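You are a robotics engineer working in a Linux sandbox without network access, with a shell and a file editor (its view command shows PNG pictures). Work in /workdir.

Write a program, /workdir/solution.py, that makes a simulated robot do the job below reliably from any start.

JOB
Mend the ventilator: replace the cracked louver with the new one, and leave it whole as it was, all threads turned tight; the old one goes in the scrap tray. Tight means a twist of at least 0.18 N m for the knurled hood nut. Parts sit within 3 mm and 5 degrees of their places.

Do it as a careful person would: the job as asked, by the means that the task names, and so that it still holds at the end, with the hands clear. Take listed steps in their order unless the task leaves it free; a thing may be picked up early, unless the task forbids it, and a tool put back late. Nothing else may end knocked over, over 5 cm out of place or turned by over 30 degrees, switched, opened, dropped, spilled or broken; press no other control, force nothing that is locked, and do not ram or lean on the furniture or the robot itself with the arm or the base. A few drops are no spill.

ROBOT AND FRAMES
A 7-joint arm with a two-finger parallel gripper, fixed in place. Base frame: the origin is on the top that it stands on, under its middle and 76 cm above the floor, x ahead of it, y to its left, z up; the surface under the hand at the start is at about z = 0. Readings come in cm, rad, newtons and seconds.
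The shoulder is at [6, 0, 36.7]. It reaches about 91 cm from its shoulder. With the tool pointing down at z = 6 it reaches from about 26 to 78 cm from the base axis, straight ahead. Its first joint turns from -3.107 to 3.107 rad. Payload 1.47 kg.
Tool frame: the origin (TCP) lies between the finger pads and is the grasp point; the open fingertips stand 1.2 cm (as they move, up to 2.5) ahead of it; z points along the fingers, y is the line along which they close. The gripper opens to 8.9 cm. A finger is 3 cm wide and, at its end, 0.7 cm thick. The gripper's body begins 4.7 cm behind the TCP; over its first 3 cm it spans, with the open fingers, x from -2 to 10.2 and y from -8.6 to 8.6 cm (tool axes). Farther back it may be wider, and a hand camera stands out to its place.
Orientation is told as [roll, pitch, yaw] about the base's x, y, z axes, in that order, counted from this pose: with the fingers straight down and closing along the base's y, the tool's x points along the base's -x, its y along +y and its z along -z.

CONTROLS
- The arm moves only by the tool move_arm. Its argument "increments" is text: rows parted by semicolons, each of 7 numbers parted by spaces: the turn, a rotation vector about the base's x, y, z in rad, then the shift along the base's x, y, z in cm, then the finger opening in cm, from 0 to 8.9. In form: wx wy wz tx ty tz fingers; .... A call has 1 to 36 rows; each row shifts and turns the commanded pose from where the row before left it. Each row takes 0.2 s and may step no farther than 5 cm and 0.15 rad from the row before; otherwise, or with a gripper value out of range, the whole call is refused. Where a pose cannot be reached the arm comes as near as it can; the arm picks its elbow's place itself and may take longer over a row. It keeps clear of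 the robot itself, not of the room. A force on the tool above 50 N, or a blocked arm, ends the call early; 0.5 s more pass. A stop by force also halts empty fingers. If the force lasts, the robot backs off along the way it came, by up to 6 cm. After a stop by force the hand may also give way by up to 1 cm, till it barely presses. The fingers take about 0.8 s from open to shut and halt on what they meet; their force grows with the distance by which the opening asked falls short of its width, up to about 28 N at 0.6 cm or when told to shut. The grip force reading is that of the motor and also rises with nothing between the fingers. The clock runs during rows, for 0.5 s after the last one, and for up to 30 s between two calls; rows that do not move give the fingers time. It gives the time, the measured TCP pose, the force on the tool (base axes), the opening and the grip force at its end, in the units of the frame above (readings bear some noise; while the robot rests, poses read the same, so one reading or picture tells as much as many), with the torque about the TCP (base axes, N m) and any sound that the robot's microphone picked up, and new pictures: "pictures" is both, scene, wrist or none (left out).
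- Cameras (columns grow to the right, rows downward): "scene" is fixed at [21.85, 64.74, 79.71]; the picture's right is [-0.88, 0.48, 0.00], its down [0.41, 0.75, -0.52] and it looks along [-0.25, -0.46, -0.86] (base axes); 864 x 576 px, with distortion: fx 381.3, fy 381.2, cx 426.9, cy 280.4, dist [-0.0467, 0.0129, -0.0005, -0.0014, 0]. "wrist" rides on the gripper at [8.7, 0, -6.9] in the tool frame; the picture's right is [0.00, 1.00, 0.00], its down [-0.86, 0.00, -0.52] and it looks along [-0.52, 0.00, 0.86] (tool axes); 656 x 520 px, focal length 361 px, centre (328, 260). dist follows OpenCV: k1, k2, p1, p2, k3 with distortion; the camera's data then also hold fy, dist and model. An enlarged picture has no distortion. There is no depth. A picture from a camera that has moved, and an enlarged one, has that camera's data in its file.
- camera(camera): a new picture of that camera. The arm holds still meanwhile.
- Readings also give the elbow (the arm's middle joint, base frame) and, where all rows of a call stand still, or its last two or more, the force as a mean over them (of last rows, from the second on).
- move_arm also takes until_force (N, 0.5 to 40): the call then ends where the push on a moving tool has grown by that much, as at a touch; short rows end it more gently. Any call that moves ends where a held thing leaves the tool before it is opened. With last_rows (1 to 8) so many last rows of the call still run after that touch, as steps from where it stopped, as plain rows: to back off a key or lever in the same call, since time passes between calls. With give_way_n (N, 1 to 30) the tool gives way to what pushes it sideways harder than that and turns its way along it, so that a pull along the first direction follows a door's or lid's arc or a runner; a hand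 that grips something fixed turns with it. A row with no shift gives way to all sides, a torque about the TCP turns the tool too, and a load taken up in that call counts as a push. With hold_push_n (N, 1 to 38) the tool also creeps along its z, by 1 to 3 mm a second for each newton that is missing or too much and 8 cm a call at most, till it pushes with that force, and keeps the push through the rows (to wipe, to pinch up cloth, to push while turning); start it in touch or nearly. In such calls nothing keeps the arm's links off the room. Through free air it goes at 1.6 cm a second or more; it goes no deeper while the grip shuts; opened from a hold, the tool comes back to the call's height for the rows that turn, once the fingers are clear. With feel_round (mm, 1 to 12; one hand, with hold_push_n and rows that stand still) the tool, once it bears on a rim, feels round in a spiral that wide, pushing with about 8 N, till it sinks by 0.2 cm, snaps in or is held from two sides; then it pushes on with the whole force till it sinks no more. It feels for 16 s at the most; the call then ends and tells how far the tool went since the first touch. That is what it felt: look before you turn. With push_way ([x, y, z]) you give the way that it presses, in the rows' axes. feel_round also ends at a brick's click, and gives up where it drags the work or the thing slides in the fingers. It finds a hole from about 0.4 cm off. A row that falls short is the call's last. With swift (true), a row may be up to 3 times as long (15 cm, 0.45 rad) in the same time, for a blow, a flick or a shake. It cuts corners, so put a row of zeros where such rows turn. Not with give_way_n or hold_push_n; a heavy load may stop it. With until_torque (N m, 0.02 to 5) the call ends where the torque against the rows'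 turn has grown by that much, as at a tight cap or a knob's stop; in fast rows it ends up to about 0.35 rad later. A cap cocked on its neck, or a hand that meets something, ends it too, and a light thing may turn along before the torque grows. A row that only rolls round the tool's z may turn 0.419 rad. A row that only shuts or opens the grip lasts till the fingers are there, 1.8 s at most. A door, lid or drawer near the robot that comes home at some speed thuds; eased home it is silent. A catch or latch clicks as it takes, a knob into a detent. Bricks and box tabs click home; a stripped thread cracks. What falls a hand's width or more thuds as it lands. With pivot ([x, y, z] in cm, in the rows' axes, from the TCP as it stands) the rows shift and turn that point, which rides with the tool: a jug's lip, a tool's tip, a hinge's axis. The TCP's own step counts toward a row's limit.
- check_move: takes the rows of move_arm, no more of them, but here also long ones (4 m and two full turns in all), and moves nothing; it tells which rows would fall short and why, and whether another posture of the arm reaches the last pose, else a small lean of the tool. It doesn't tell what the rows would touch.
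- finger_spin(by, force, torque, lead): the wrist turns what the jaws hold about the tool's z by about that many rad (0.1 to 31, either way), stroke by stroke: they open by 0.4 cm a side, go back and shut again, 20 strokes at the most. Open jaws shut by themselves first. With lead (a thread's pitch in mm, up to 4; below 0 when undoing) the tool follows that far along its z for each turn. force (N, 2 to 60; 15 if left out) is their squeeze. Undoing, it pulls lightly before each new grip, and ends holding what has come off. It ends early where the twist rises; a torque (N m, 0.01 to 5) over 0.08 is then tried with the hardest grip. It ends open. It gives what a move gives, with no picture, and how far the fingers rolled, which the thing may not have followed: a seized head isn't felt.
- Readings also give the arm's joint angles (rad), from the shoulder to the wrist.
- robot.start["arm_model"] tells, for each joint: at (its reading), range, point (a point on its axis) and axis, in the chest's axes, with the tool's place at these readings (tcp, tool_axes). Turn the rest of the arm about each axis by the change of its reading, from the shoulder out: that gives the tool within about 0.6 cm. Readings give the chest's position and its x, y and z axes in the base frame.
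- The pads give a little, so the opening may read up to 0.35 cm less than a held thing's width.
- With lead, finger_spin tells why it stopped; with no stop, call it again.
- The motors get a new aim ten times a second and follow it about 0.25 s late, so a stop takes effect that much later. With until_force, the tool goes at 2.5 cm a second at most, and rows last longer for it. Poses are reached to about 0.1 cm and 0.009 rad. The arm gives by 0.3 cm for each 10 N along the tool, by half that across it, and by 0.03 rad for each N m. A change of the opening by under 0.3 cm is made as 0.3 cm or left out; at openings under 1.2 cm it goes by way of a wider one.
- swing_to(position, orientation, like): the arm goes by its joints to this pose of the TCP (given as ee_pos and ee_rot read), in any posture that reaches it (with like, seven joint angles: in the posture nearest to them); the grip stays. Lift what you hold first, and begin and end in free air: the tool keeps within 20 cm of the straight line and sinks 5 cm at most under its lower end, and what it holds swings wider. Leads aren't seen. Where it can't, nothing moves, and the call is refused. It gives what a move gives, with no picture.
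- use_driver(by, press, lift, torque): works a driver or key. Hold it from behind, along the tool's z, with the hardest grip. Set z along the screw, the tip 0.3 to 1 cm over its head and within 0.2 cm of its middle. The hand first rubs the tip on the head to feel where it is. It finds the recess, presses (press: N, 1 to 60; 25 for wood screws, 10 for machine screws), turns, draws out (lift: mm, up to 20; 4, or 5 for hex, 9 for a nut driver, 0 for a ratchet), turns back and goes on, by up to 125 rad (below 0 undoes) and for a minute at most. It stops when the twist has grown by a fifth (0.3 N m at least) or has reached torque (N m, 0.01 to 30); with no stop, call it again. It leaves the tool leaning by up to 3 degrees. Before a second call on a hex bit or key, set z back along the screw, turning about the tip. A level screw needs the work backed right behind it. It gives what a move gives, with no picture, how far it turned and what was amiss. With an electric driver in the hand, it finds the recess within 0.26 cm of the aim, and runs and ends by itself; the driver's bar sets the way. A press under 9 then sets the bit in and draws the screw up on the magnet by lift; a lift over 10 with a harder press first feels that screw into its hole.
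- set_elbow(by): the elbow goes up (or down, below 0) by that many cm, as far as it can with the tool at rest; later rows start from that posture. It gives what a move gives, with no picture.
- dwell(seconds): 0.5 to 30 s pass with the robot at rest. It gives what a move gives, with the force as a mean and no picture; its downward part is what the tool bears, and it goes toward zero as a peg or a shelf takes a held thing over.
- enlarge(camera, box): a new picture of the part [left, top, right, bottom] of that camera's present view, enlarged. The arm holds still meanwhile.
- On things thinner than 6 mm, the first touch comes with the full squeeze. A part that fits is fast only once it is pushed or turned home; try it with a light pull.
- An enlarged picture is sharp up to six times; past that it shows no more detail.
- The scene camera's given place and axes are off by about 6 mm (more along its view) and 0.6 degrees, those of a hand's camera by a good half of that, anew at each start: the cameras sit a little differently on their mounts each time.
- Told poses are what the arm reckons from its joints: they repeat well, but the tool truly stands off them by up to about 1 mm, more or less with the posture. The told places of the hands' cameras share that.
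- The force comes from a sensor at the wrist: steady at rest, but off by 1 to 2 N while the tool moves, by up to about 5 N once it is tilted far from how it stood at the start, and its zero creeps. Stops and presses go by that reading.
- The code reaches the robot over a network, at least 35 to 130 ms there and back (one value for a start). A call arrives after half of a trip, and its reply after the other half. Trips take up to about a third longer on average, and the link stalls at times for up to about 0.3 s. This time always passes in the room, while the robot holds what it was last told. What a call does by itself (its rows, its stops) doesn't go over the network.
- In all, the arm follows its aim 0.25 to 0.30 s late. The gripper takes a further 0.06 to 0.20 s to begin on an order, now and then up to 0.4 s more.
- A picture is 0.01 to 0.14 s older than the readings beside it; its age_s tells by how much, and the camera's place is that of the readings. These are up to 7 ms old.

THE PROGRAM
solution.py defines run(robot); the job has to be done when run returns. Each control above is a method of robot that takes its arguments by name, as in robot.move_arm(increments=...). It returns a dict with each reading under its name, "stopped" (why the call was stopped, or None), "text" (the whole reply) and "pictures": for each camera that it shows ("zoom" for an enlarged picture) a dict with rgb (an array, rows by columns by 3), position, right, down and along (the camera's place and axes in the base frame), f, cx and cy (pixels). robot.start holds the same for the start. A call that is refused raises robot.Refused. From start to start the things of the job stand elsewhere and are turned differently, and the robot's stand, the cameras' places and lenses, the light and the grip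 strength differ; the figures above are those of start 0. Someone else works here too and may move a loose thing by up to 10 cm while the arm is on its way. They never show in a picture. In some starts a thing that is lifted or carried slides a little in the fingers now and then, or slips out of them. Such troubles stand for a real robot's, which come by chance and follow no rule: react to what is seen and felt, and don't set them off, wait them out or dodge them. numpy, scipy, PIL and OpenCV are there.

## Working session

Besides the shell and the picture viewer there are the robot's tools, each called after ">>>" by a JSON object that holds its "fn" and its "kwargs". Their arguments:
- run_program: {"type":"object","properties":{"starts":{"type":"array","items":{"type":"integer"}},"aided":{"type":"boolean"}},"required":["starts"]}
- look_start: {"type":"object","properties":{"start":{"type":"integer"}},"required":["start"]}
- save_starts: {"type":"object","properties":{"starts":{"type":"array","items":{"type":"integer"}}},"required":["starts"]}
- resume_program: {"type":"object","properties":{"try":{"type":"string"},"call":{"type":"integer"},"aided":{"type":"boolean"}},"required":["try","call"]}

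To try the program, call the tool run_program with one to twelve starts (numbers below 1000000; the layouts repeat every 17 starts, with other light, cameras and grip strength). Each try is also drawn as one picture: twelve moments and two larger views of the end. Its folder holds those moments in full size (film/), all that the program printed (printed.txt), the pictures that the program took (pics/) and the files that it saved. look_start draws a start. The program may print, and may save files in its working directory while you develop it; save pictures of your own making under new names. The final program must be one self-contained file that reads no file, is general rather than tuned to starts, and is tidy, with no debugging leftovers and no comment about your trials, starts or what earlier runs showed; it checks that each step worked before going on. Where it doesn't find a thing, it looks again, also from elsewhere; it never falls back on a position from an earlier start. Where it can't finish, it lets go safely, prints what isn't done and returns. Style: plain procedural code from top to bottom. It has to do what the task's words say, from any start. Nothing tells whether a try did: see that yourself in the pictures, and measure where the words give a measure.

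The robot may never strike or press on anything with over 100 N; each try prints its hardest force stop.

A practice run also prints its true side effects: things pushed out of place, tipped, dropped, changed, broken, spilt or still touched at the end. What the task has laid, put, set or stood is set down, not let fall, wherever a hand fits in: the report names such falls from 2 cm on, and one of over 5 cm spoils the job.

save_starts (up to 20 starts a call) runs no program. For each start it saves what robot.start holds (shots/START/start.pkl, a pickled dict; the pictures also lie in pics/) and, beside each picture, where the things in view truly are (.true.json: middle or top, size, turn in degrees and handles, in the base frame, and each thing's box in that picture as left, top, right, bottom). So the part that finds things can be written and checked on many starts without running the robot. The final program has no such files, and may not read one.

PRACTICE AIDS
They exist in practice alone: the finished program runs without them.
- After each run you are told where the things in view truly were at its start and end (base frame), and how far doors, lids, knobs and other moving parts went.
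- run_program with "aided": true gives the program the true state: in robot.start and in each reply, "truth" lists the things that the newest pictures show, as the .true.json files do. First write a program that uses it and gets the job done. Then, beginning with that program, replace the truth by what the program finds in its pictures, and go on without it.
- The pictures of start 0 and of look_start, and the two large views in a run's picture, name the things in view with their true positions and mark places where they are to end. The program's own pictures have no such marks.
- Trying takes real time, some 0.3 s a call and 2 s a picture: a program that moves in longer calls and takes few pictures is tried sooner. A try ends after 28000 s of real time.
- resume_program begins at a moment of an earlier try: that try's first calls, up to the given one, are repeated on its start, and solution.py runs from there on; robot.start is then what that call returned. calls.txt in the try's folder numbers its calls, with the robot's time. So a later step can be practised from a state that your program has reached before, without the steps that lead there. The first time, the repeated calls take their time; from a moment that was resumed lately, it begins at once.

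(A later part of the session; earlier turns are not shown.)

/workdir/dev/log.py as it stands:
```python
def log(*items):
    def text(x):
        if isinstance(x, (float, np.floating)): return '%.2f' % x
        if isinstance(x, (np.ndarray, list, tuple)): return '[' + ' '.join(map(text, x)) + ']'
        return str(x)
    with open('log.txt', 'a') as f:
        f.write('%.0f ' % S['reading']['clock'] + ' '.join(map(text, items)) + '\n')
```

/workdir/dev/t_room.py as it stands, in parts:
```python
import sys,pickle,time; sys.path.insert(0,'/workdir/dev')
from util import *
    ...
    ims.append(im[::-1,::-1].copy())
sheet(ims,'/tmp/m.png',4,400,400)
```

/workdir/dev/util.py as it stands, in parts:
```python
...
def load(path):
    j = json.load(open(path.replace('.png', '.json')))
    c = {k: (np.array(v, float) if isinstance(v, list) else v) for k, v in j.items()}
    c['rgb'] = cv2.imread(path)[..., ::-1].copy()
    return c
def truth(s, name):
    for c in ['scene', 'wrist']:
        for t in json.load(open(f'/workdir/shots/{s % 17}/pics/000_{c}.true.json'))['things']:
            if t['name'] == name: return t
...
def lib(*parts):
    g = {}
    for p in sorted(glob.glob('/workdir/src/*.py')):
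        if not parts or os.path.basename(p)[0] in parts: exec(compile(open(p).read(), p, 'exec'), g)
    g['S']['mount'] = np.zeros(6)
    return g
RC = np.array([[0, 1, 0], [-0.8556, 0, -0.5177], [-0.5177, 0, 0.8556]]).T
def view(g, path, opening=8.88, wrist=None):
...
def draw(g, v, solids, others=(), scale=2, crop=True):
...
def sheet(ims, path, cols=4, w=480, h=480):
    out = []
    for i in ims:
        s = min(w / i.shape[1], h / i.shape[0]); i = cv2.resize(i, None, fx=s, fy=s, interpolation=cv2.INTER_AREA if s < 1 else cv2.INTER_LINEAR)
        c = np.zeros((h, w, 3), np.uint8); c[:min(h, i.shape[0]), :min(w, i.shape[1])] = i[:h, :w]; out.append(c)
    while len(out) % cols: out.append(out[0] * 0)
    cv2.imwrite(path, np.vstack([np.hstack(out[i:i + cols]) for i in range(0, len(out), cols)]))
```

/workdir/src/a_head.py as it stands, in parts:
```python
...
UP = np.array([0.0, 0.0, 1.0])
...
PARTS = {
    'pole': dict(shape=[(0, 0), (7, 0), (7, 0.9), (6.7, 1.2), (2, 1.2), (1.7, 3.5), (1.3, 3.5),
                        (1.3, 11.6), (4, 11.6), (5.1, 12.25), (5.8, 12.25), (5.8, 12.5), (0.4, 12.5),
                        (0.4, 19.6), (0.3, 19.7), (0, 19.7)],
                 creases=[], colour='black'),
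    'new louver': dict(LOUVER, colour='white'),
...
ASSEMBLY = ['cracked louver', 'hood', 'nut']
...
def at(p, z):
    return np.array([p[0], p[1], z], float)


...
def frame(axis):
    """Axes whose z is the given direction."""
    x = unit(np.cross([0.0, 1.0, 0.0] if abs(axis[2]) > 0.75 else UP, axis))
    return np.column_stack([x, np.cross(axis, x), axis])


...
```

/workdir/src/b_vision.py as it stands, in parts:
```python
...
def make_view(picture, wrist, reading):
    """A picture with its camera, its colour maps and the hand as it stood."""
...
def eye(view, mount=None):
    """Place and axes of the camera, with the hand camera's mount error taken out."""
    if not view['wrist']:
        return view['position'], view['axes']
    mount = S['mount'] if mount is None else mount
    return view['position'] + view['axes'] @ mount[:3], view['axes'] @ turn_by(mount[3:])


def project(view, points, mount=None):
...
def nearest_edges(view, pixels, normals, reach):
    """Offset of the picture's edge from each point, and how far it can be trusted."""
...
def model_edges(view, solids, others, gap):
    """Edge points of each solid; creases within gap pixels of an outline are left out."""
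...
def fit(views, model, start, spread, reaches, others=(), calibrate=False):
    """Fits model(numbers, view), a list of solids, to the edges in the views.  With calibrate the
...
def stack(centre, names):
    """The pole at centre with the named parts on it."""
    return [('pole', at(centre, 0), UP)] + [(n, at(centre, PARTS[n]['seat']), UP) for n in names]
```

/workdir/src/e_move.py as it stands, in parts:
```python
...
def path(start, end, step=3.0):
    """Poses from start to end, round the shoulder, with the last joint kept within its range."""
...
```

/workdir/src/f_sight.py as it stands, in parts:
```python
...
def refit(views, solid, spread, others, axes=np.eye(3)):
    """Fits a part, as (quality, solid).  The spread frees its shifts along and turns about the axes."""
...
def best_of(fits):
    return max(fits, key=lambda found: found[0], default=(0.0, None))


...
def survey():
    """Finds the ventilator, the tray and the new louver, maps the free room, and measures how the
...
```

```bash
cd /workdir; cat runs/015_start3/log.txt
```

```text
30 mount [45.19 25.19 -0.50 0.11 -0.97 -0.00 -0.00 -0.00] 0.79
30 pole [45.07 25.35] 0.67
30 tray [62.11 34.91 0.00] 0.80 0.97
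30 new louver 0.80 [new louver [25.99 17.43 0.00] [0.00 0.00 1.00]]
40 pole [45.08 25.22] 0.83
40 on rod nut 0.85 18.42
76 pole [45.07 25.26] 0.66
76 on rod nut 0.62 18.69
110 pole [45.12 25.25] 0.64
110 on rod nut 0.55 18.96
146 held nut 0.49 [-0.17 -0.00 2.99] turned 0.49 [-0.20 -0.00 3.01] [0.01 -0.00 -1.00]
157 set down nut -0.25
161 part nut 0.81 [42.44 44.36 0.00] [0.00 0.00 1.00]
166 pole [45.21 25.24] 0.79
176 held hood 0.78 [0.07 0.00 4.26] turned 0.80 [0.06 -0.00 4.25] [0.01 0.00 -1.00]
185 set down hood 0.11
189 part hood 0.67 [28.05 35.96 0.00] [0.00 0.00 1.00]
194 pole [45.16 25.21] 0.82
206 held cracked louver 0.74 [0.13 0.00 2.84] turned 0.76 [0.13 -0.00 2.84] [-0.00 -0.00 -1.00]
210 tray [61.88 35.07 0.00] 0.79 0.98
214 tray [61.81 35.18 0.00] 0.79 0.99
220 set down cracked louver 0.18
224 part cracked louver 0.66 [61.75 35.25 0.40] [0.00 0.00 1.00]
231 part new louver 0.72 [25.97 17.67 0.00] [0.00 0.00 1.00]
239 held new louver 0.65 [0.78 0.00 2.73] turned 0.65 [0.58 0.00 2.92] [-0.40 -0.00 -0.92]
253 set down new louver 0.23
257 part new louver 0.73 [62.10 15.96 0.00] [0.00 0.00 1.00]
260 part new louver 0.60 [61.99 15.99 0.00] [0.00 0.00 1.00]
268 held new louver 0.81 [0.13 0.00 2.79] turned 0.81 [0.12 0.00 2.80] [0.00 0.00 -1.00]
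272 held new louver 0.85 [0.02 0.00 3.42] turned 0.81 [0.01 0.00 3.43] [0.01 0.00 -1.00]
272 pole [45.17 25.25] 0.79
280 put on new louver 0.16
285 on rod new louver 0.86 12.77
290 part hood 0.74 [28.06 35.92 0.00] [0.00 0.00 1.00]
297 held hood 0.76 [0.10 0.00 4.25] turned 0.75 [0.11 0.00 4.25] [-0.01 0.00 -1.00]
302 held hood 0.72 [0.10 0.00 4.26] turned 0.69 [0.11 0.00 4.26] [-0.00 0.00 -1.00]
302 pole [45.17 25.16] 0.77
309 put on hood 0.08
313 on rod hood 0.87 15.35
317 part nut 0.73 [42.45 44.38 0.00] [0.00 0.00 1.00]
325 held nut 0.63 [-0.25 0.00 3.09] turned 0.60 [-0.36 0.00 3.16] [0.04 0.00 -1.00]
331 held nut 0.59 [-0.26 0.00 2.96] turned 0.49 [-0.11 0.00 2.83] [-0.01 -0.00 -1.00]
331 pole [45.12 25.19] 0.62
336 put on nut -0.08
342 pole [45.10 25.22] 0.57
342 on rod nut 0.43 19.13
342 TROUBLE the nut is not on the rod [44.88 25.29 22.07] 5.00 None
358 pole [45.20 25.10] 0.74
358 on rod nut 0.92 18.81
358 on rod nut 0.71 19.03
358 on rod nut 0.92 19.22
361 pole [45.13 25.15] 0.64
361 on rod nut 0.76 19.16
375 held nut 0.49 [-0.26 -0.00 2.91] turned 0.62 [-0.53 -0.00 2.51] [0.50 -0.00 -0.87]
386 set down nut 0.53
390 part nut 0.98 [41.68 44.61 0.00] [0.00 0.00 1.00]
395 part nut 0.73 [41.67 44.73 0.00] [0.00 0.00 1.00]
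402 held nut 0.64 [-0.36 0.00 3.10] turned 0.62 [-0.52 0.00 3.21] [0.04 0.00 -1.00]
409 held nut 0.60 [-0.34 0.00 2.95] turned 0.58 [-0.38 0.00 2.98] [0.01 -0.00 -1.00]
409 pole [45.11 25.17] 0.65
414 put on nut -0.12
420 pole [45.07 25.17] 0.51
420 on rod nut 0.43 19.14
420 TROUBLE the nut is not on the rod [44.78 25.21 22.00] 4.96 None
436 pole [45.19 25.04] 0.77
436 on rod nut 0.85 18.83
436 on rod nut 0.61 18.98
436 on rod nut 0.94 19.22
439 pole [45.11 25.13] 0.66
439 on rod nut 0.78 19.20
453 held nut 0.43 [-0.21 0.00 3.02] turned 0.47 [0.24 -0.00 2.68] [-0.12 -0.00 -0.99]
455 held nut 0.58 [-0.35 -0.00 3.08] turned 0.59 [-0.38 -0.00 3.09] [0.01 -0.00 -1.00]
455 pole [45.12 25.16] 0.67
460 put on nut 0.17
467 TROUBLE the nut has not caught its thread [44.74 25.20 22.80] 3.36 None
469 held nut 0.57 [-0.32 -0.00 3.16] turned 0.66 [-0.38 -0.00 3.18] [0.02 0.00 -1.00]
480 held nut 0.55 [-0.51 -0.00 3.23] turned 0.58 [-0.53 -0.00 3.23] [0.03 0.00 -1.00]
480 pole [45.10 25.13] 0.72
485 put on nut 0.02
491 TROUBLE the nut has not caught its thread [44.59 25.14 22.74] 3.33 None
493 held nut 0.61 [-0.38 -0.00 3.16] turned 0.65 [-0.39 -0.00 3.16] [0.03 0.00 -1.00]
503 held nut 0.55 [-0.47 -0.00 3.19] turned 0.57 [-0.49 -0.00 3.21] [0.03 0.00 -1.00]
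503 pole [45.09 25.13] 0.71
508 put on nut 0.06
512 TROUBLE the nut has not caught its thread [44.60 25.14 22.91] 3.33 None
515 held nut 0.36 [0.39 -0.00 2.61] turned 0.51 [0.57 -0.00 2.51] [-0.18 0.00 -0.98]
525 set down nut 0.14
529 part nut 0.66 [59.75 13.95 0.00] [0.00 0.00 1.00]
532 part nut 0.84 [59.65 13.97 0.00] [0.00 0.00 1.00]
540 held nut 0.62 [-0.25 0.00 2.99] turned 0.66 [-0.27 -0.00 2.98] [0.03 -0.00 -1.00]
542 TROUBLE the nut left the fingers [59.48 14.11 26.07] 0.00 stopped in row 8: the held thing left the tool; the commanded pose is now the measured one
562 spots [[1.07 44.00 5.50 0.00] [0.72 48.00 20.00 0.00] [0.66 43.00 20.00 0.00] [0.60 49.50 28.00 0.00] [0.73 37.50 -7.50 0.00] [0.66 39.00 -16.50 0.00]]
573 tumbled nut [[0.77 44.20 5.70 1.60 -0.08 -0.20 0.98] [0.73 44.10 5.70 1.20 0.11 0.59 -0.80] [0.73 44.20 5.70 1.50 -0.82 0.02 -0.57] [0.78 44.20 5.80 1.40 -0.50 -0.68 -0.54] [0.72 44.20 5.80 1.30 -0.77 -0.31 -0.56] [0.70 44.10 5.80 0.90 0.03 -0.78 0.63]]
582 part nut 0.43 [44.06 5.85 0.30] [-0.08 -0.20 0.98]
582 TROUBLE the nut is not where it was [44.61 6.55 7.95] 6.00 None
599 spots [[1.05 44.00 5.50 0.00] [0.68 39.50 -6.50 0.00] [0.65 40.50 21.50 0.00] [0.62 44.00 19.50 0.00] [0.69 36.50 -15.00 0.00] [0.63 50.50 26.00 0.00]]
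616 tumbled nut [[0.80 44.10 5.90 1.30 -0.10 -0.34 0.93] [0.70 44.10 5.90 1.10 -0.10 0.15 -0.98] [0.59 44.20 6.00 1.10 -0.15 -0.96 0.22] [0.53 44.10 5.90 1.60 -0.42 0.90 -0.10] [0.53 44.10 5.80 1.40 0.03 0.98 0.22] [0.62 44.10 6.10 0.70 0.25 -0.93 0.27]]
625 part nut 0.29 [44.25 6.55 0.06] [-0.11 -0.34 0.93]
625 TROUBLE the nut is not where it was [44.47 6.73 7.73] 6.00 None
643 spots [[1.03 44.00 5.50 0.00] [0.68 39.50 -6.50 0.00] [0.65 41.00 21.50 0.00] [0.63 48.00 20.00 0.00] [0.68 36.50 -15.00 0.00] [0.62 50.50 26.00 0.00]]
659 tumbled nut [[0.77 44.10 5.90 1.30 -0.11 -0.33 0.94] [0.60 44.10 5.90 1.30 -0.06 -0.45 -0.89] [0.62 44.10 6.00 1.10 -0.08 -0.97 0.24] [0.59 44.10 5.80 1.40 0.04 0.98 0.19] [0.59 44.10 6.00 1.10 0.34 -0.92 0.21] [0.54 44.10 5.80 1.40 -0.35 0.91 0.22]]
668 part nut 0.35 [44.16 5.95 0.08] [-0.11 -0.33 0.94]
668 TROUBLE the nut is not where it was [44.44 6.72 7.72] 6.00 None
686 spots [[1.03 44.00 5.50 0.00] [0.67 39.50 -6.50 0.00] [0.65 41.00 21.50 0.00] [0.63 48.00 20.00 0.00] [0.68 36.50 -15.00 0.00] [0.61 50.50 26.00 0.00]]
702 tumbled nut [[0.75 44.10 5.80 1.40 -0.11 -0.32 0.94] [0.64 44.10 5.80 1.30 -0.06 0.43 -0.90] [0.62 44.10 5.90 1.10 -0.07 -0.97 0.24] [0.51 44.20 5.80 1.70 -0.50 0.85 -0.13] [0.60 44.10 5.80 1.40 0.04 0.98 0.20] [0.56 44.10 5.90 1.20 0.35 -0.90 0.24]]
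712 part nut 0.35 [44.21 5.94 0.09] [-0.11 -0.32 0.94]
712 TROUBLE the nut is not where it was [44.38 6.77 7.70] 6.00 None
```

```bash
cd /workdir; cat >> dev/util.py <<'E'
def pic_at(run, t):
    calls = {int(l.split()[0]): float(l.split()[1]) for l in open(f'/workdir/runs/{run}/calls.txt') if l[0].isdigit()}
    fs = [f for f in sorted(glob.glob(f'/workdir/runs/{run}/pics/*_wrist.png'))]
    return min(fs, key=lambda f: abs(calls.get(int(os.path.basename(f)[:3]), -99) - t))
E
cat > dev/at.py <<'E'
"""at.py run cols width [crop l,t,r,b|full] gamma times..."""
import sys; sys.path.insert(0,'/workdir/dev')
from util import *
run,cols,w,crop,gam=sys.argv[1],int(sys.argv[2]),int(sys.argv[3]),sys.argv[4],float(sys.argv[5]); ims=[]
for t in sys.argv[6:]:
    r=run
    if ':' in t: r,t=t.split(':')
    f=pic_at(r,float(t)); i=cv2.imread(f)
    if crop!='full':
        l,tp,rr,b=map(int,crop.split(',')); i=i[tp:b,l:rr]
    i=((i/255.)**gam*255).astype(np.uint8); i=cv2.resize(i,(w,int(w*i.shape[0]/i.shape[1])),interpolation=cv2.INTER_CUBIC)
    cv2.putText(i,t+' '+os.path.basename(f)[:3],(4,16),0,.55,(0,255,255),1); ims.append(i)
sheet(ims,'/tmp/m.png',cols,w,ims[0].shape[0])
E
python3 dev/at.py 015_start3 4 440 208,230,448,470 0.6 76 146 239 325 331 342 375 402 420 453 515 582
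```

```text
(no output)
```

View /tmp/m.png

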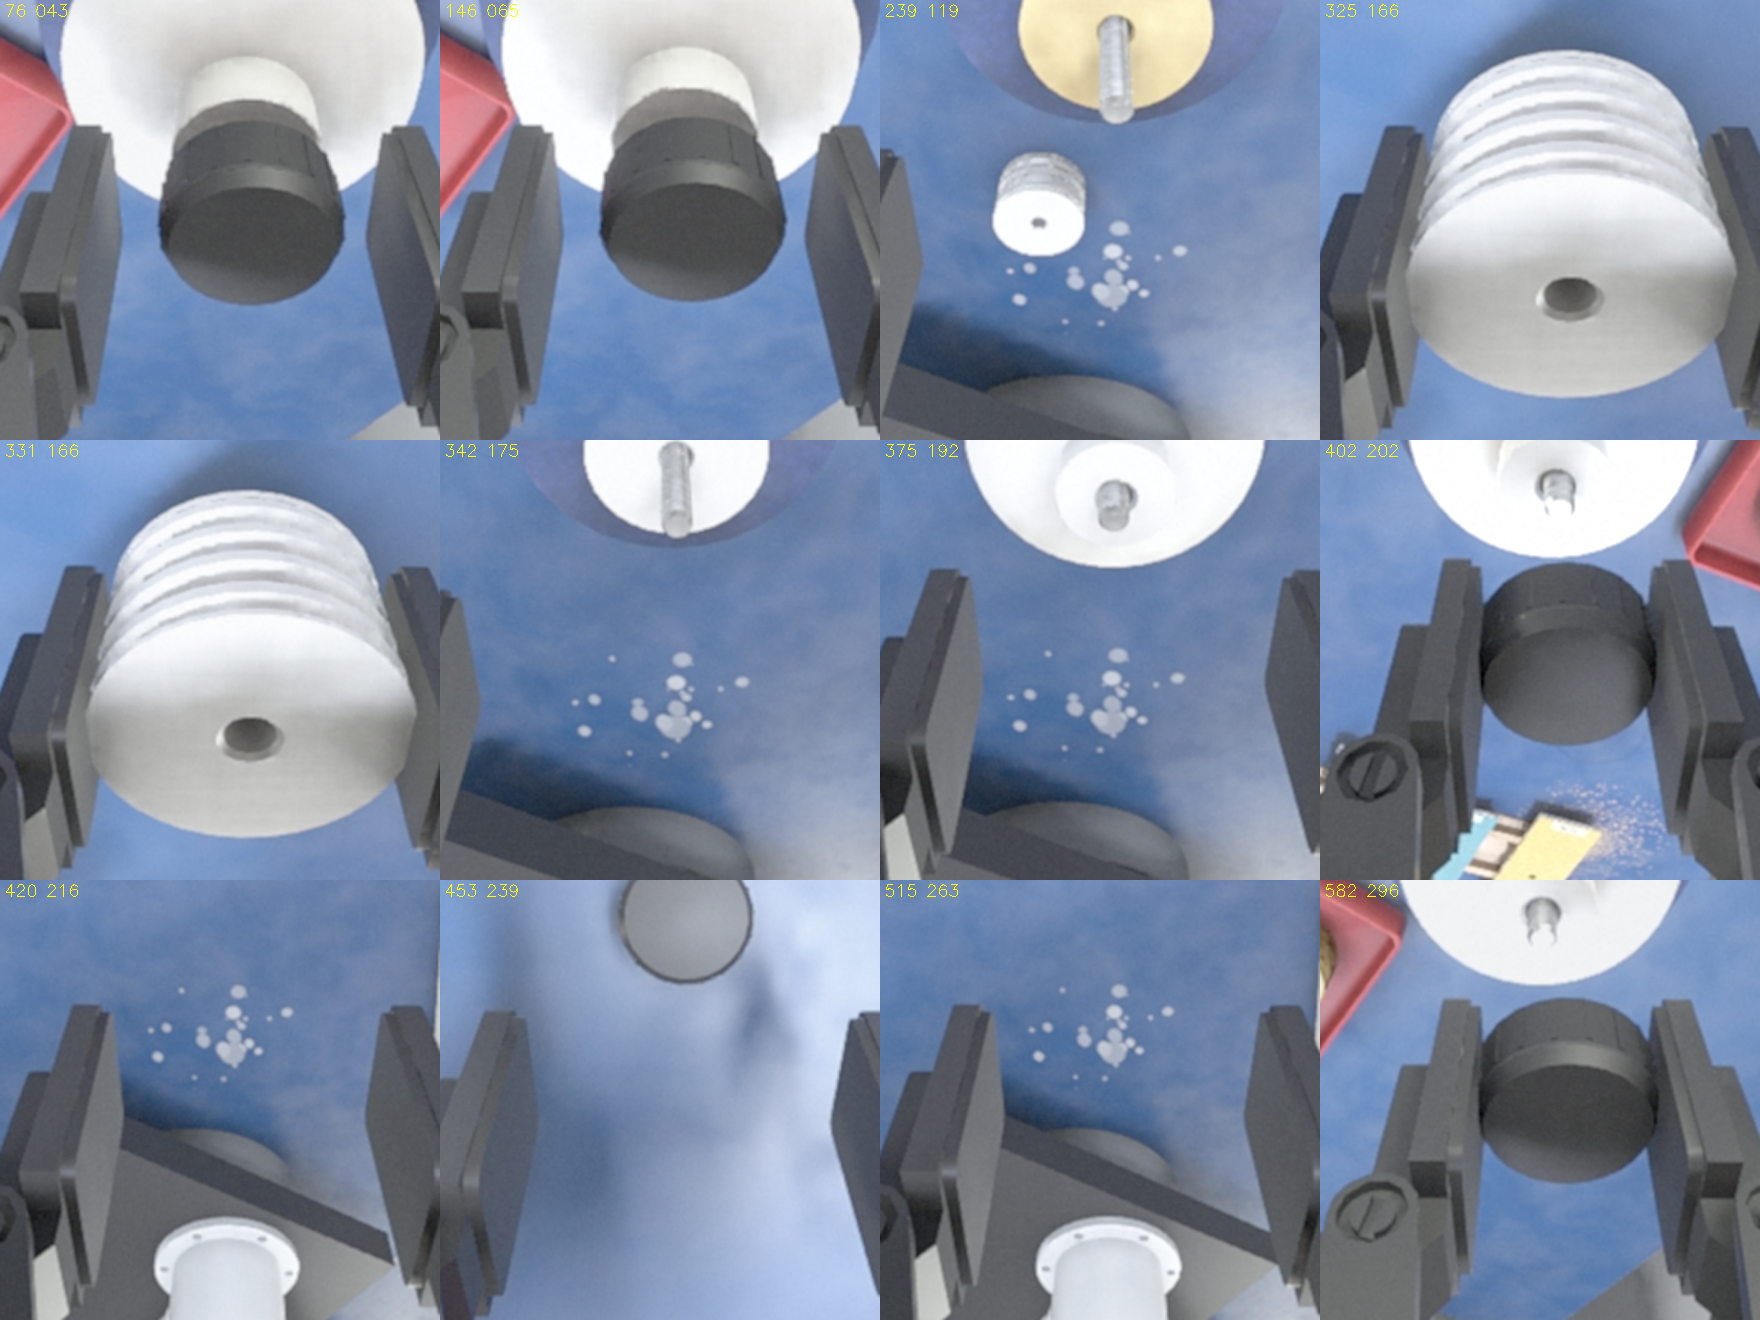

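```bash
cd /workdir; ls runs/015_start3/pics/*.png | xargs -n1 basename | tr '\n' ' '; echo; head -22 runs/015_start3/calls.txt | tr '\n' ';'; cat runs/015_start3/pics/043_wrist.json | tr -d ' \n'; df -h /workdir | tail -1
```

```text
000_scene.png 000_wrist.png 005_wrist.png 007_wrist.png 010_wrist.png 012_wrist.png 015_wrist.png 018_wrist.png 021_wrist.png 043_wrist.png 065_wrist.png 089_wrist.png 098_wrist.png 100_wrist.png 107_wrist.png 116_wrist.png 119_wrist.png 126_wrist.png 128_wrist.png 131_wrist.png 138_wrist.png 142_wrist.png 148_wrist.png 158_wrist.png 160_wrist.png 166_wrist.png 168_wrist.png 175_wrist.png 177_wrist.png 183_wrist.png 185_wrist.png 192_wrist.png 194_wrist.png 199_wrist.png 202_wrist.png 210_wrist.png 214_wrist.png 216_wrist.png 218_wrist.png 220_wrist.png 229_wrist.png 239_wrist.png 241_wrist.png 247_wrist.png 249_wrist.png 257_wrist.png 261_wrist.png 263_wrist.png 265_wrist.png 267_wrist.png 276_wrist.png 278_wrist.png 285_wrist.png 289_wrist.png 296_wrist.png 299_wrist.png 307_wrist.png 315_wrist.png 318_wrist.png 323_wrist.png 328_wrist.png 330_wrist.png 333_wrist.png 335_wrist.png 337_wrist.png 339_wrist.png 342_wrist.png 345_wrist.png 347_wrist.png 349_wrist.png 351_wrist.png 353_wrist.png 357_wrist.png 359_wrist.png 361_wrist.png 363_wrist.png 366_wrist.png 368_wrist.png 371_wrist.png 373_wrist.png 375_wrist.png 378_wrist.png 380_wrist.png 382_wrist.png 
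1 2.9 s move_arm;2 3.8 s set_elbow;3 6.4 s move_arm;4 7.3 s move_arm;5 10.3 s move_arm;6 11.2 s move_arm;7 14.7 s move_arm;8 15.5 s move_arm;9 18.6 s move_arm;10 19.4 s move_arm;11 22.5 s move_arm;12 23.3 s move_arm;13 29.0 s move_arm;14 29.9 s move_arm;15 38.7 s move_arm;16 39.5 s move_arm;17 42.1 s move_arm;18 44.0 s move_arm;19 45.7 s move_arm;20 48.7 s move_arm;21 50.2 s move_arm;22 53.4 s move_arm;{"position":[43.8,16.71,28.43],"right":[-0.9881,0.1539,-0.0005],"down":[0.1317,0.8467,0.5154],"along":[0.0797,0.5092,-0.8569],"f":361.0,"cx":328.0,"cy":260.0,"age_s":0.046}/dev/vda        252G  1.8G   80G   3% /
```

```bash
cd /workdir; cat >> dev/log.py <<'E'


_look = look


def look():
    import json
    view = _look()
    r = S['reading']
    with open('looks.txt', 'a') as f:
        f.write(json.dumps(dict(t=r['clock'], ee_pos=r['ee_pos'], ee_rot=r['ee_rot'], opening=r['opening'], mount=list(S['mount']), held=S['held'],
                                hand=[list(x) for x in S['in hand']] if S['held'] else None, pole=list(S['pole']), on=S['on'],
                                tray=[list(S['tray'][0]), S['tray'][1]] if S['tray'] else None,
                                loose={k: [list(s[1]), list(s[2])] for k, s in S['loose'].items()})) + '\n')
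    return view
E
python3 - <<'E'
s=open('/workdir/dev/util.py').read()
s=s[:s.index('def pic_at')]+'''def looks(run):
    L = [json.loads(l) for l in open(f'/workdir/runs/{run}/looks.txt')]
    fs = [f for f in sorted(glob.glob(f'/workdir/runs/{run}/pics/*_wrist.png'), key=lambda f: int(os.path.basename(f).split('_')[0])) if not f.endswith('000_wrist.png')]
    for l, f in zip(L, fs[-len(L):]): l['file'] = f
    return L
def look_at(run, t):
    return min(looks(run), key=lambda l: abs(l['t'] - t))
def pic_at(run, t):
    return look_at(run, t)['file']
def restore(g, l):
    S = g['S']; A = np.array
    S.update(mount=A(l['mount']), held=l['held'], pole=A(l['pole']), on=list(l['on']), tray=(A(l['tray'][0]), l['tray'][1]) if l['tray'] else None,
             loose={k: (k, A(s[0]), A(s[1])) for k, s in l['loose'].items()}, reading=dict(l, clock=l['t']), tcp=A(l['ee_pos']),
             tool=Rotation.from_euler('xyz', l['ee_rot']).as_matrix() @ g['DOWN'])
    S.setdefault('last seen', {})
    S.setdefault('free', np.zeros(g['ROOM'].shape[:3], bool))
    if l['held']: S['in hand'] = tuple(map(A, l['hand']))
    return g['make_view'](load(l['file']), True, l)
'''
s=s.replace("    g['S']['mount'] = np.zeros(6)\n","    g['S']['mount'] = np.zeros(6)\n    g['log'] = lambda *a: None\n")
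open('/workdir/dev/util.py','w').write(s)
E
cat > /tmp/t.py <<'E'
import sys; sys.path.insert(0,'/workdir/dev')
from util import *
g=lib(); S=g['S']; S['mount']=np.array([-.5,.11,-.97,-.002,-.002,-.002]); UP=g['UP']; ims=[]
P='/workdir/runs/015_start3/pics/%03d_wrist.png'
for k,op,name,ft in [(43,5,'nut',[45.07,25.26,18.69]),(89,3.35,'nut',[-.17,0,2.99]),(202,3.35,'nut',[-.26,0,2.96]),(210,5,'nut',[45.1,25.22,19.13]),(229,3.35,'nut',[-.26,0,2.91]),(148,5.4,'new louver',[.78,0,2.73]),(194,6,'nut',[42.45,44.38,0]),(342,6,'nut',[44.2,5.8,0])]:
    v=view(g,P%k,op); ft=np.array(ft,float)
    if abs(ft[0])<2: ft=v['tcp']+v['tool']@ft
    v['rgb']=(v['rgb']/255)**.6*255
    ims.append(draw(g,v,[(name,ft,UP)],scale=4))
sheet(ims,'/tmp/m.png',4,480,480)
E
python3 /tmp/t.py
```

```text
(no output)
```

View /tmp/m.png

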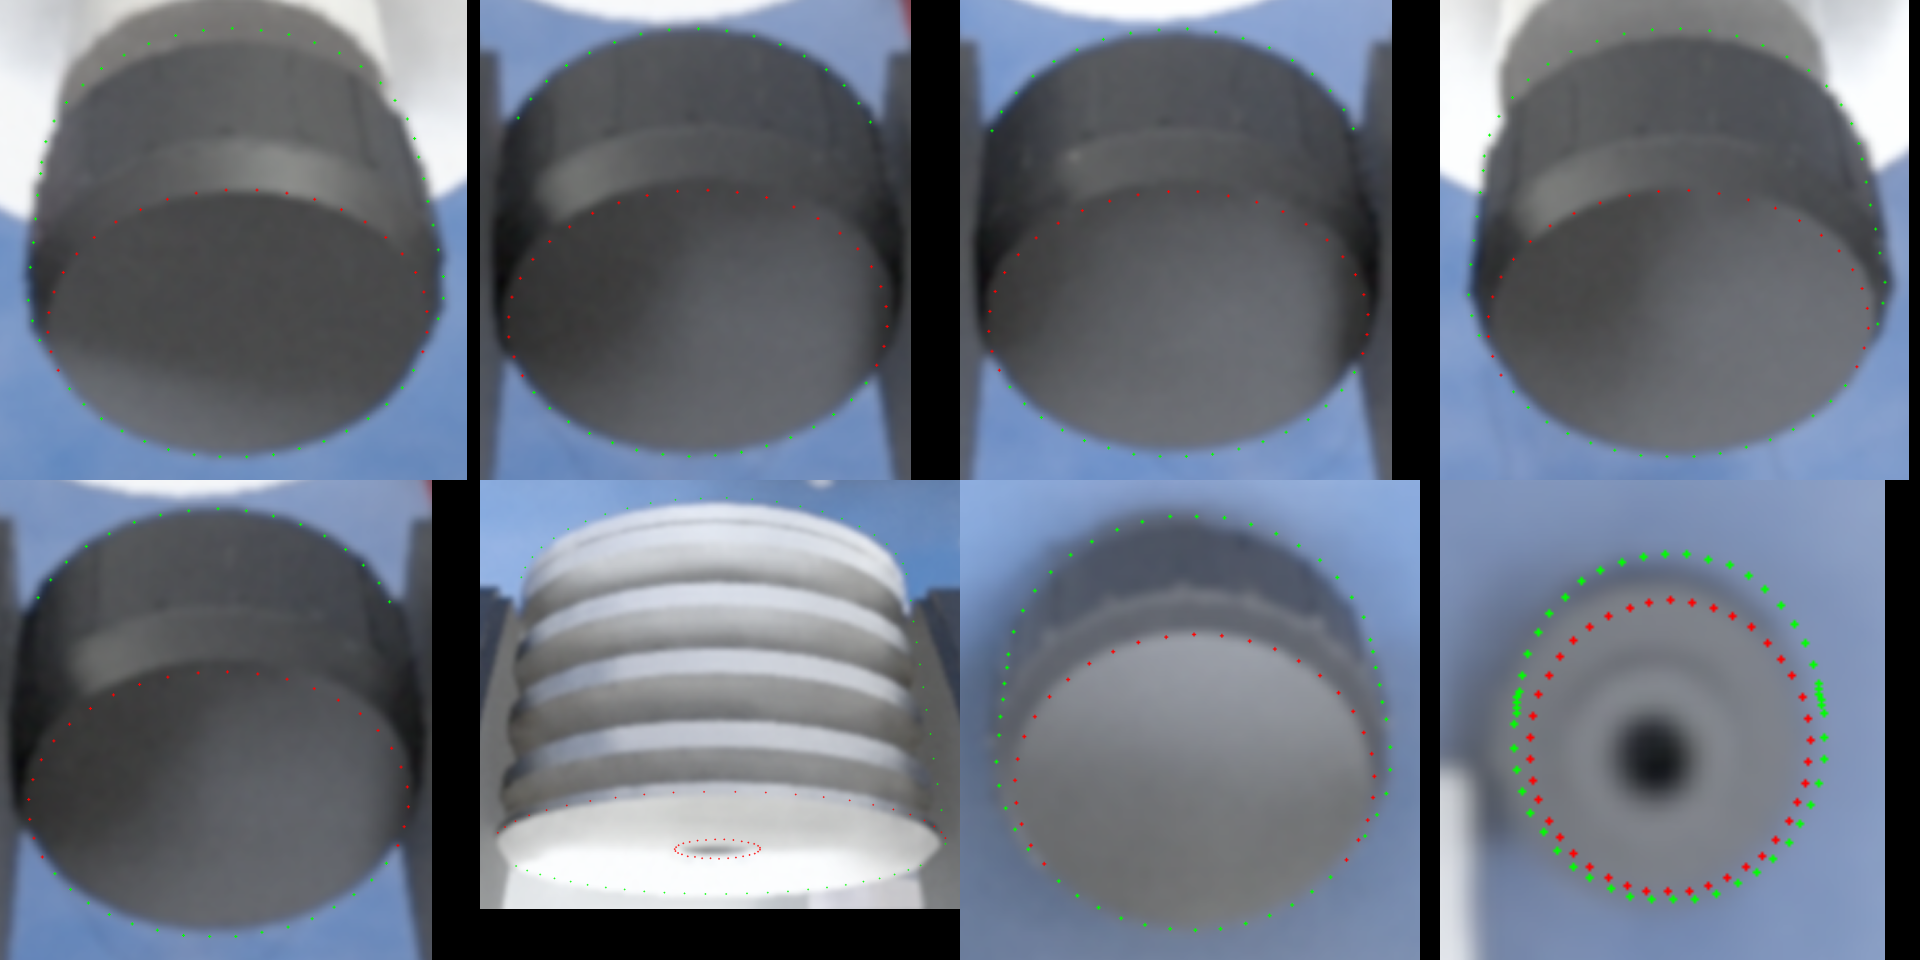

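```bash
cd /workdir; ls runs/008_start1/pics/*.png runs/009_start7/pics/*.png | xargs -n1 basename | tr '\n' ' '; python3 - <<'E'
import sys; sys.path.insert(0,'/workdir/dev')
from util import *
ims=[]
for f in ['005_start16/pics/032_zoom','005_start16/pics/033_zoom','005_start16/pics/040_zoom','005_start16/pics/042_zoom','005_start16/pics/064_zoom','005_start16/pics/112_zoom']:
    i=cv2.imread('/workdir/runs/'+f+'.png'); ims.append(((i/255.)**.6*255).astype(np.uint8))
sheet(ims,'/tmp/m.png',3,600,480)
E
```

```text
000_scene.png 000_wrist.png 002_wrist.png 004_wrist.png 007_wrist.png 009_wrist.png 012_wrist.png 015_wrist.png 016_scene.png 000_scene.png 000_wrist.png 007_zoom.png 011_zoom.png 012_zoom.png 020_zoom.png 
```

View /tmp/m.png

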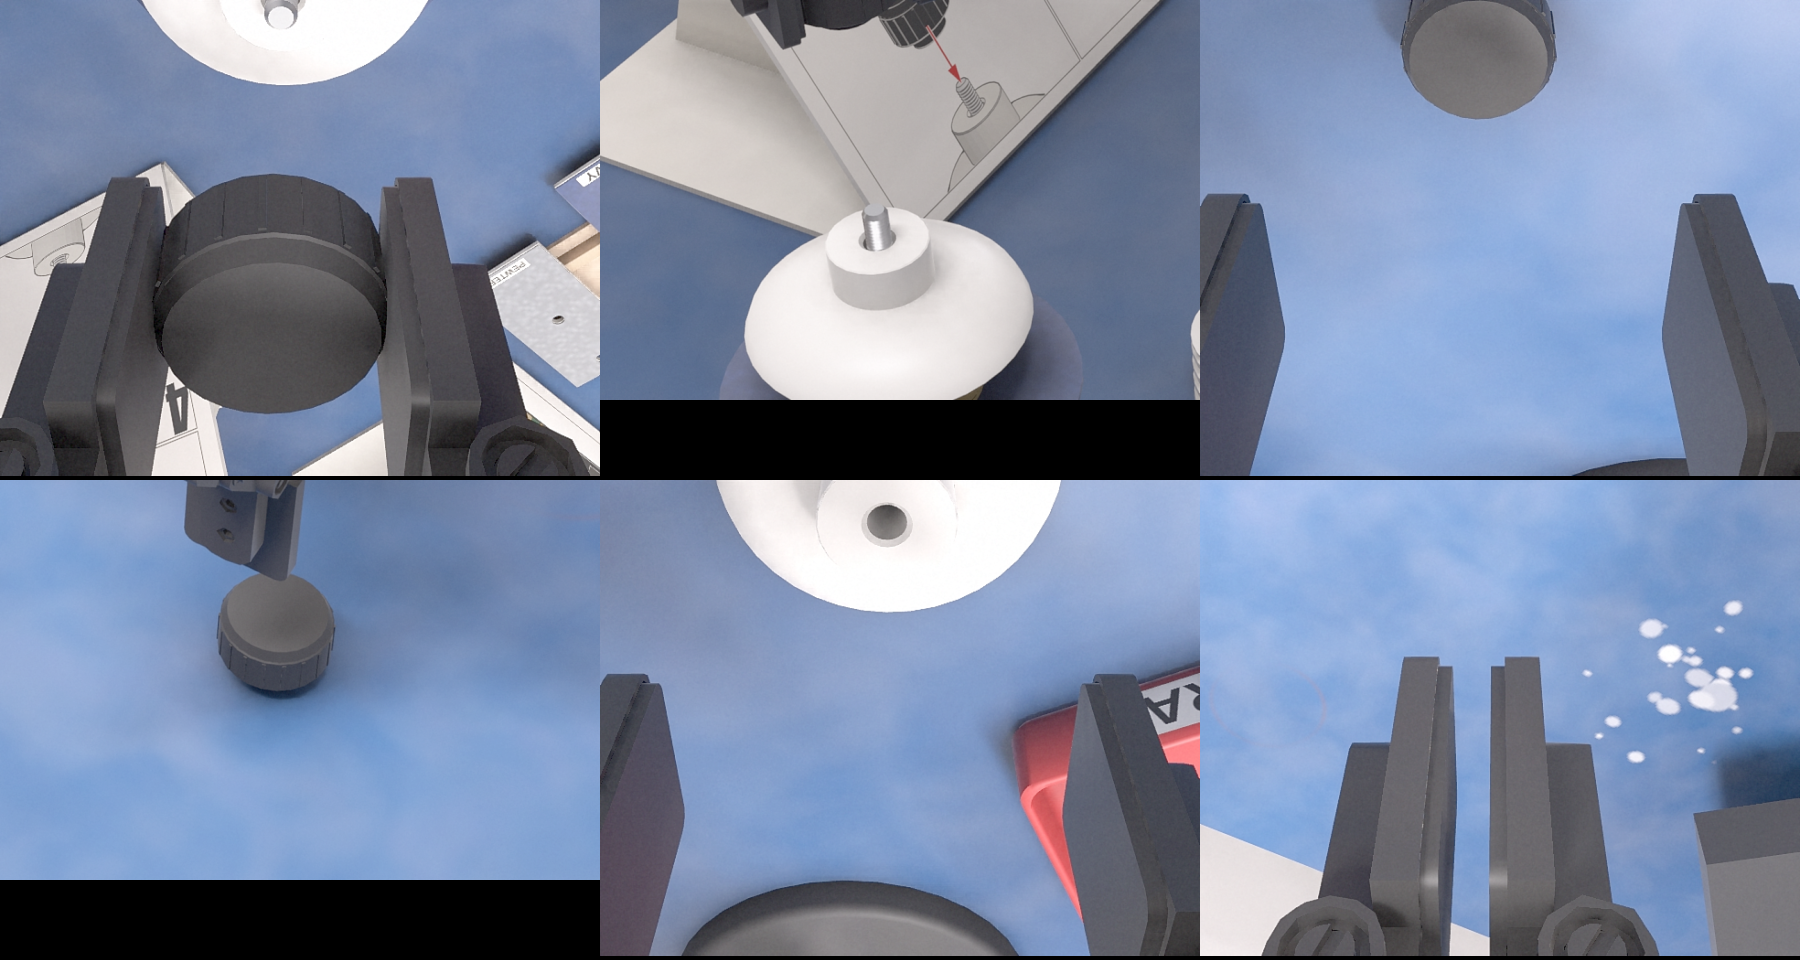

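```bash
cd /workdir; cat > dev/t_shape.py <<'E'
import sys,pickle; sys.path.insert(0,'/workdir/dev')
from util import *
from collections import defaultdict
np.set_printoptions(suppress=True,precision=3)
g=lib(); S=g['S']; globals().update({k:v for k,v in g.items() if not k.startswith('__')})
rows=defaultdict(list)
def collect(v,solids):
    for k,pts,nrm,px in model_edges(v,solids,[],5):
        name,foot,axis=solids[k]
        off,tr=nearest_edges(v,px,nrm,4)
        r=np.hypot(pts[:,0],pts[:,1]); out=pts*[1,1,0]/r[:,None]; F=frame(axis)
        jr=((project(v,foot+(pts+.01*out)@F.T)-px)*nrm).sum(1)/.01; jz=((project(v,foot+(pts+.01*UP)@F.T)-px)*nrm).sum(1)/.01
        circles=PARTS[name]['shape']+PARTS[name]['creases']
        for i in range(len(pts)):
            key=(round(r[i],2),round(pts[i,2],2))
            if key not in circles: key=('side',round(r[i],1))
            rows[(name,key)].append((jr[i],jz[i],off[i],tr[i]))
sets=[]
for s in [0,1,3,4,7,9,11,12]:
    rs=pickle.load(open(f'/workdir/runs/014_start{s}/survey.pkl','rb')); sets.append((s,[make_view(r['pictures']['wrist'],True,r) for r in rs]))
for s in [1,5,7,8,10,11,12,15]:
    sets.append((s,[view(g,f) for f in sorted(glob.glob(f'/workdir/runs/008_start{s}/pics/*_wrist.png'))[1:]]))
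sets.append((16,[view(g,f,8.88 if k<6 else 5) for k,f in enumerate(sorted(glob.glob(f'/workdir/runs/011_start16/pics/*_wrist.png'))[1:8])]))
sets.append((3,[view(g,f,8.88 if k<6 else 5) for k,f in enumerate(sorted(glob.glob(f'/workdir/runs/015_start3/pics/*_wrist.png'))[1:8])]))
M=[]
for s,vs in sets:
    S['mount']=np.zeros(6); c=at(truth(s,'cover pole')['centre'],0)
    x,q=fit(vs,lambda n,v:stack(n,ASSEMBLY),[*c[:2],0,0,0,0,0,0],[2,2,.3,.3,.3,.006,.006,.006],[10,6,3,2,2],calibrate=True)
    M.append([s,q,*(x[:2]-c[:2]),*x[2:]])
    for v in vs: collect(v,stack(x,ASSEMBLY))
M=np.array(M); print('mean',M.mean(0)); print('std',M.std(0)); print(M[:,1])
for key,R in sorted(rows.items(),key=str):
    R=np.array(R); d=np.zeros(2)
    if len(R)<30: continue
    for it in range(8):
        w=R[:,3]/(1+((R[:,2]-R[:,:2]@d)/1.0)**2)**2
        d=np.linalg.solve((R[:,:2].T*w)@R[:,:2]+np.eye(2)*100,(R[:,:2].T*w)@R[:,2])
    e=R[:,2]-R[:,:2]@d
    print(key,len(R),'dr,dz',d,'trust %.2f'%R[:,3].mean(),'in0 %.2f in1 %.2f'%((np.abs(R[:,2])<1.1).mean(),(np.abs(e)<1.1).mean()))
E
python3 dev/t_shape.py
```

```text
mean [ 7.5    0.902  0.018  0.001  0.017  0.026  0.005  0.001 -0.001 -0.001]
std [4.729 0.04  0.098 0.086 0.27  0.16  0.461 0.005 0.003 0.002]
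[0.946 0.899 0.841 0.91  0.908 0.949 0.936 0.916 0.895 0.917 0.898 0.919
 0.885 0.913 0.907 0.925 0.895 0.767]
('hood', ('side', np.float64(1.6))) 860 dr,dz [-0.019  0.   ] trust 0.98 in0 0.74 in1 0.77
('hood', ('side', np.float64(4.3))) 216 dr,dz [0.031 0.01 ] trust 1.00 in0 0.98 in1 1.00
('hood', ('side', np.float64(4.4))) 216 dr,dz [0.035 0.011] trust 1.00 in0 0.97 in1 1.00
('hood', ('side', np.float64(4.5))) 216 dr,dz [0.036 0.012] trust 1.00 in0 0.98 in1 1.00
('hood', (np.float64(1.6), np.float64(3.2))) 137 dr,dz [-0.006  0.178] trust 1.00 in0 0.14 in1 0.90
('hood', (np.float64(4.32), np.float64(0.55))) 2272 dr,dz [0.015 0.001] trust 1.00 in0 0.97 in1 0.98
('hood', (np.float64(4.5), np.float64(0.0))) 5793 dr,dz [0.016 0.091] trust 1.00 in0 0.97 in1 0.98
('nut', ('side', np.float64(1.7))) 1100 dr,dz [0.013 0.   ] trust 1.00 in0 0.96 in1 0.97
('nut', (np.float64(1.5), np.float64(2.35))) 1866 dr,dz [-0.005 -0.067] trust 0.95 in0 0.81 in1 0.93
('nut', (np.float64(1.68), np.float64(0.6))) 2138 dr,dz [-0.03  -0.053] trust 1.00 in0 0.85 in1 0.86
('nut', (np.float64(1.68), np.float64(2.0))) 2218 dr,dz [-0.007 -0.083] trust 1.00 in0 0.95 in1 0.97
('pole', ('side', np.float64(7.0))) 856 dr,dz [-0.005  0.   ] trust 0.97 in0 0.98 in1 0.98
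('pole', (np.float64(5.8), np.float64(12.25))) 2853 dr,dz [0.007 0.126] trust 1.00 in0 0.95 in1 0.95
('pole', (np.float64(5.8), np.float64(12.5))) 6129 dr,dz [-0.004 -0.035] trust 0.94 in0 0.74 in1 0.75
('pole', (np.float64(7.0), np.float64(0.0))) 2584 dr,dz [-0.009  0.065] trust 0.98 in0 0.97 in1 0.97
('pole', (np.float64(7.0), np.float64(0.9))) 3240 dr,dz [-0.008  0.041] trust 0.95 in0 0.95 in1 0.95
```

```bash
cd /workdir; cat > dev/t_shape2.py <<'E'
import sys,pickle; sys.path.insert(0,'/workdir/dev')
from util import *
np.set_printoptions(suppress=True,precision=3)
g=lib(); S=g['S']; globals().update({k:v for k,v in g.items() if not k.startswith('__')})
def setnut(rl,zl,rr,zr,rt,zt):
    PARTS['nut'].update(shape=[(0,0),(1,0),(1,zl),(rl,zl),(rr,zl+0.3),(rr,zr),(rt,zt),(0,zt)],creases=[(rt,zt)])
def calib(run,s):
    vs=[view(g,f) for f in sorted(glob.glob(f'/workdir/runs/{run}/pics/*_wrist.png'))[1:7]]
    S['mount']=np.zeros(6); c=at(truth(s,'cover pole')['centre'],0)
    x,q=fit(vs,lambda n,v:stack(n,ASSEMBLY),[*c[:2],0,0,0,0,0,0],[2,2,.3,.3,.3,.006,.006,.006],[10,6,3,2,2],calibrate=True)
    print(run,x,round(q,2),[round(fit([v],lambda n,v:stack(n,ASSEMBLY),x[:2],[1,1],[3,2,2])[1],2) for v in vs]); return at(x,0)
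def report():
    for run,s,ks in [('011_start16',16,[-1]),('015_start3',3,[89,199,202,229,247,249,276])]:
        c=calib(run,s); fs=sorted(glob.glob(f'/workdir/runs/{run}/pics/*_wrist.png'))
        for k in ks:
            v=view(g,fs[-1] if k<0 else f'/workdir/runs/{run}/pics/{k:03d}_wrist.png',3.35); T=v['tool']
            st=('nut',v['tcp']+T@[0,0,2.8],-T[:,2]); o=[]
            for sp in ([0,0,.5],[.5,0,.5],[.5,0,.5,0,.2]):
                q,so=refit([v],st,sp,[],T); o.append('%.2f %s %.2f'%(q,(T.T@(so[1]-v['tcp']))[[0,2]],(T.T@so[2])[0]))
            print('  held',k,' | '.join(o))
        S.update(pole=c,on=ASSEMBLY,loose={})
        for f in (fs[7:12] if s==16 else [fs[7],fs[8],fs[9]]+[f'/workdir/runs/{run}/pics/{k:03d}_wrist.png' for k in (210,257)]):
            v=view(g,f,5); x,q0=fit([v],lambda n,v:stack(n,ASSEMBLY[:2]),c[:2],[1,1],[4,2,2],[('nut',at(c,18.8),UP)]); o=[]
            for sp in ([0,0,.5],[.5,.5,.5]):
                q,so=best_of([refit([v],('nut',at(x,z),UP),sp,stack(x,ASSEMBLY[:2])) for z in (18.5,19.1)]); o.append('%.2f %s'%(q,v['tool'].T@(so[1]-at(x,0))))
            print('  rod',f[-13:-10],x,'%.2f'%q0,' | '.join(o))
if __name__=='__main__':
    for p in eval(sys.argv[1]):
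        print(p); setnut(*p); report()
E
python3 dev/t_shape2.py "[(1.6,0.6,1.66,1.9,1.5,2.3),(1.6,0.55,1.66,1.9,1.48,2.3)]"
```

```text
(1.6, 0.6, 1.66, 1.9, 1.5, 2.3)
011_start16 [51.087 29.395  0.346 -0.203 -0.566 -0.003  0.005  0.001] 0.9 [0.92, 0.91, 0.94, 0.95, 0.87, 0.82]
  held -1 0.70 [0.   2.79] -0.00 | 0.75 [-0.113  2.881] -0.00 | 0.77 [-0.063  2.853] -0.01
  rod 031 [51.118 29.421] 0.85 0.65 [ -0.085   0.057 -18.454] | 0.66 [ -0.13    0.038 -18.412]
  rod 061 [51.115 29.419] 0.87 0.65 [  0.001   0.087 -18.643] | 0.62 [ -0.016   0.076 -18.628]
  rod 084 [51.106 29.414] 0.86 0.61 [  0.106  -0.046 -18.833] | 0.62 [  0.075  -0.062 -18.81 ]
  rod 106 [51.098 29.432] 0.83 0.65 [ -0.024   0.101 -19.019] | 0.63 [ -0.041   0.099 -19.004]
  rod 132 [51.14  29.414] 0.84 0.64 [  0.045   0.068 -19.201] | 0.64 [  0.041   0.07  -19.198]
015_start3 [45.203 25.171 -0.47   0.47  -0.771  0.007 -0.001 -0.003] 0.79 [0.91, 0.94, 0.9, 0.91, 0.88, 0.87]
  held 89 0.55 [-0.    2.64] -0.00 | 0.71 [-0.126  2.738] -0.00 | 0.72 [-0.049  2.695] -0.03
  held 199 0.36 [0.    2.583] -0.00 | 0.73 [-0.385  2.883] -0.00 | 0.52 [-0.554  2.856] 0.19
  held 202 0.36 [0.    2.587] 0.00 | 0.67 [-0.334  2.834] 0.00 | 0.50 [-0.494  2.815] 0.18
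  held 229 0.43 [0.    2.535] 0.00 | 0.58 [-0.214  2.699] 0.00 | 0.42 [-0.448  2.747] 0.18
  held 247 0.34 [0.    2.511] -0.00 | 0.31 [0.427 2.238] -0.00 | 0.49 [-0.596  2.823] 0.18
  held 249 0.34 [0.    2.514] -0.00 | 0.69 [-0.426  2.832] -0.00 | 0.52 [-0.537  2.795] 0.17
  held 276 0.42 [-0.    2.62] 0.00 | 0.58 [-0.21  2.78] 0.00 | 0.64 [-0.154  2.75 ] -0.03
  rod 021 [45.116 25.418] 0.82 0.64 [  0.032   0.029 -18.487] | 0.65 [  0.089   0.052 -18.551]
  rod 043 [45.101 25.488] 0.78 0.52 [  0.049  -0.009 -18.74 ] | 0.66 [ -0.067   0.031 -18.636]
  rod 065 [45.153 25.476] 0.75 0.49 [  0.072   0.019 -19.023] | 0.61 [ -0.043   0.074 -18.9  ]
  rod 210 [45.288 25.168] 0.76 0.33 [ -0.034  -0.031 -19.192] | 0.65 [ -0.102   0.059 -19.129]
  rod 257 [45.278 25.106] 0.75 0.37 [  0.017  -0.005 -19.185] | 0.72 [ -0.035   0.088 -19.134]
(1.6, 0.55, 1.66, 1.9, 1.48, 2.3)
011_start16 [51.087 29.397  0.346 -0.212 -0.562 -0.003  0.005  0.001] 0.9 [0.93, 0.92, 0.94, 0.96, 0.86, 0.81]
  held -1 0.64 [-0.     2.794] -0.00 | 0.66 [-0.019  2.81 ] -0.00 | 0.64 [-0.058  2.837] 0.00
  rod 031 [51.116 29.417] 0.86 0.59 [ -0.085   0.057 -18.454] | 0.60 [ -0.04    0.047 -18.489]
  rod 061 [51.113 29.415] 0.87 0.63 [  0.001   0.087 -18.641] | 0.63 [  0.064   0.082 -18.691]
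  rod 084 [51.105 29.41 ] 0.86 0.54 [  0.106  -0.046 -18.837] | 0.55 [  0.182  -0.056 -18.896]
  rod 106 [51.095 29.428] 0.85 0.64 [ -0.024   0.101 -19.027] | 0.56 [  0.076   0.102 -19.1  ]
  rod 132 [51.139 29.412] 0.84 0.60 [  0.045   0.068 -19.211] | 0.62 [  0.143   0.071 -19.278]
015_start3 [45.201 25.173 -0.472  0.418 -0.786  0.006 -0.001 -0.003] 0.79 [0.91, 0.95, 0.92, 0.91, 0.91, 0.86]
  held 89 0.61 [-0.     2.659] -0.00 | 0.64 [-0.109  2.744] -0.00 | 0.68 [-0.073  2.723] -0.01
  held 199 0.31 [-0.     2.605] -0.00 | 0.66 [-0.286  2.819] -0.00 | 0.52 [-0.498  2.861] 0.16
  held 202 0.37 [0.    2.601] 0.00 | 0.69 [-0.282  2.816] 0.00 | 0.63 [-0.24   2.786] -0.00
  held 229 0.54 [0.    2.549] 0.00 | 0.62 [-0.232  2.732] 0.00 | 0.61 [-0.191  2.701] -0.01
  held 247 0.33 [0.    2.539] -0.00 | 0.69 [-0.394  2.83 ] -0.00 | 0.47 [-0.527  2.793] 0.16
  held 249 0.40 [0.    2.529] -0.00 | 0.73 [-0.333  2.774] -0.00 | 0.49 [-0.458  2.735] 0.18
  held 276 0.48 [0.    2.635] 0.00 | 0.71 [-0.253  2.84 ] 0.00 | 0.69 [-0.211  2.81 ] -0.01
  rod 021 [45.112 25.393] 0.84 0.77 [  0.032   0.029 -18.508] | 0.82 [  0.054   0.05  -18.525]
  rod 043 [45.099 25.456] 0.83 0.70 [  0.049  -0.009 -18.756] | 0.69 [ -0.041   0.035 -18.669]
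  rod 065 [45.149 25.444] 0.79 0.56 [  0.072   0.019 -19.019] | 0.74 [  0.006   0.075 -18.953]
  rod 210 [45.261 25.163] 0.75 0.35 [ -0.034  -0.031 -19.215] | 0.69 [ -0.005   0.071 -19.209]
  rod 257 [45.256 25.108] 0.76 0.35 [  0.017  -0.005 -19.203] | 0.72 [  0.062   0.084 -19.209]
```

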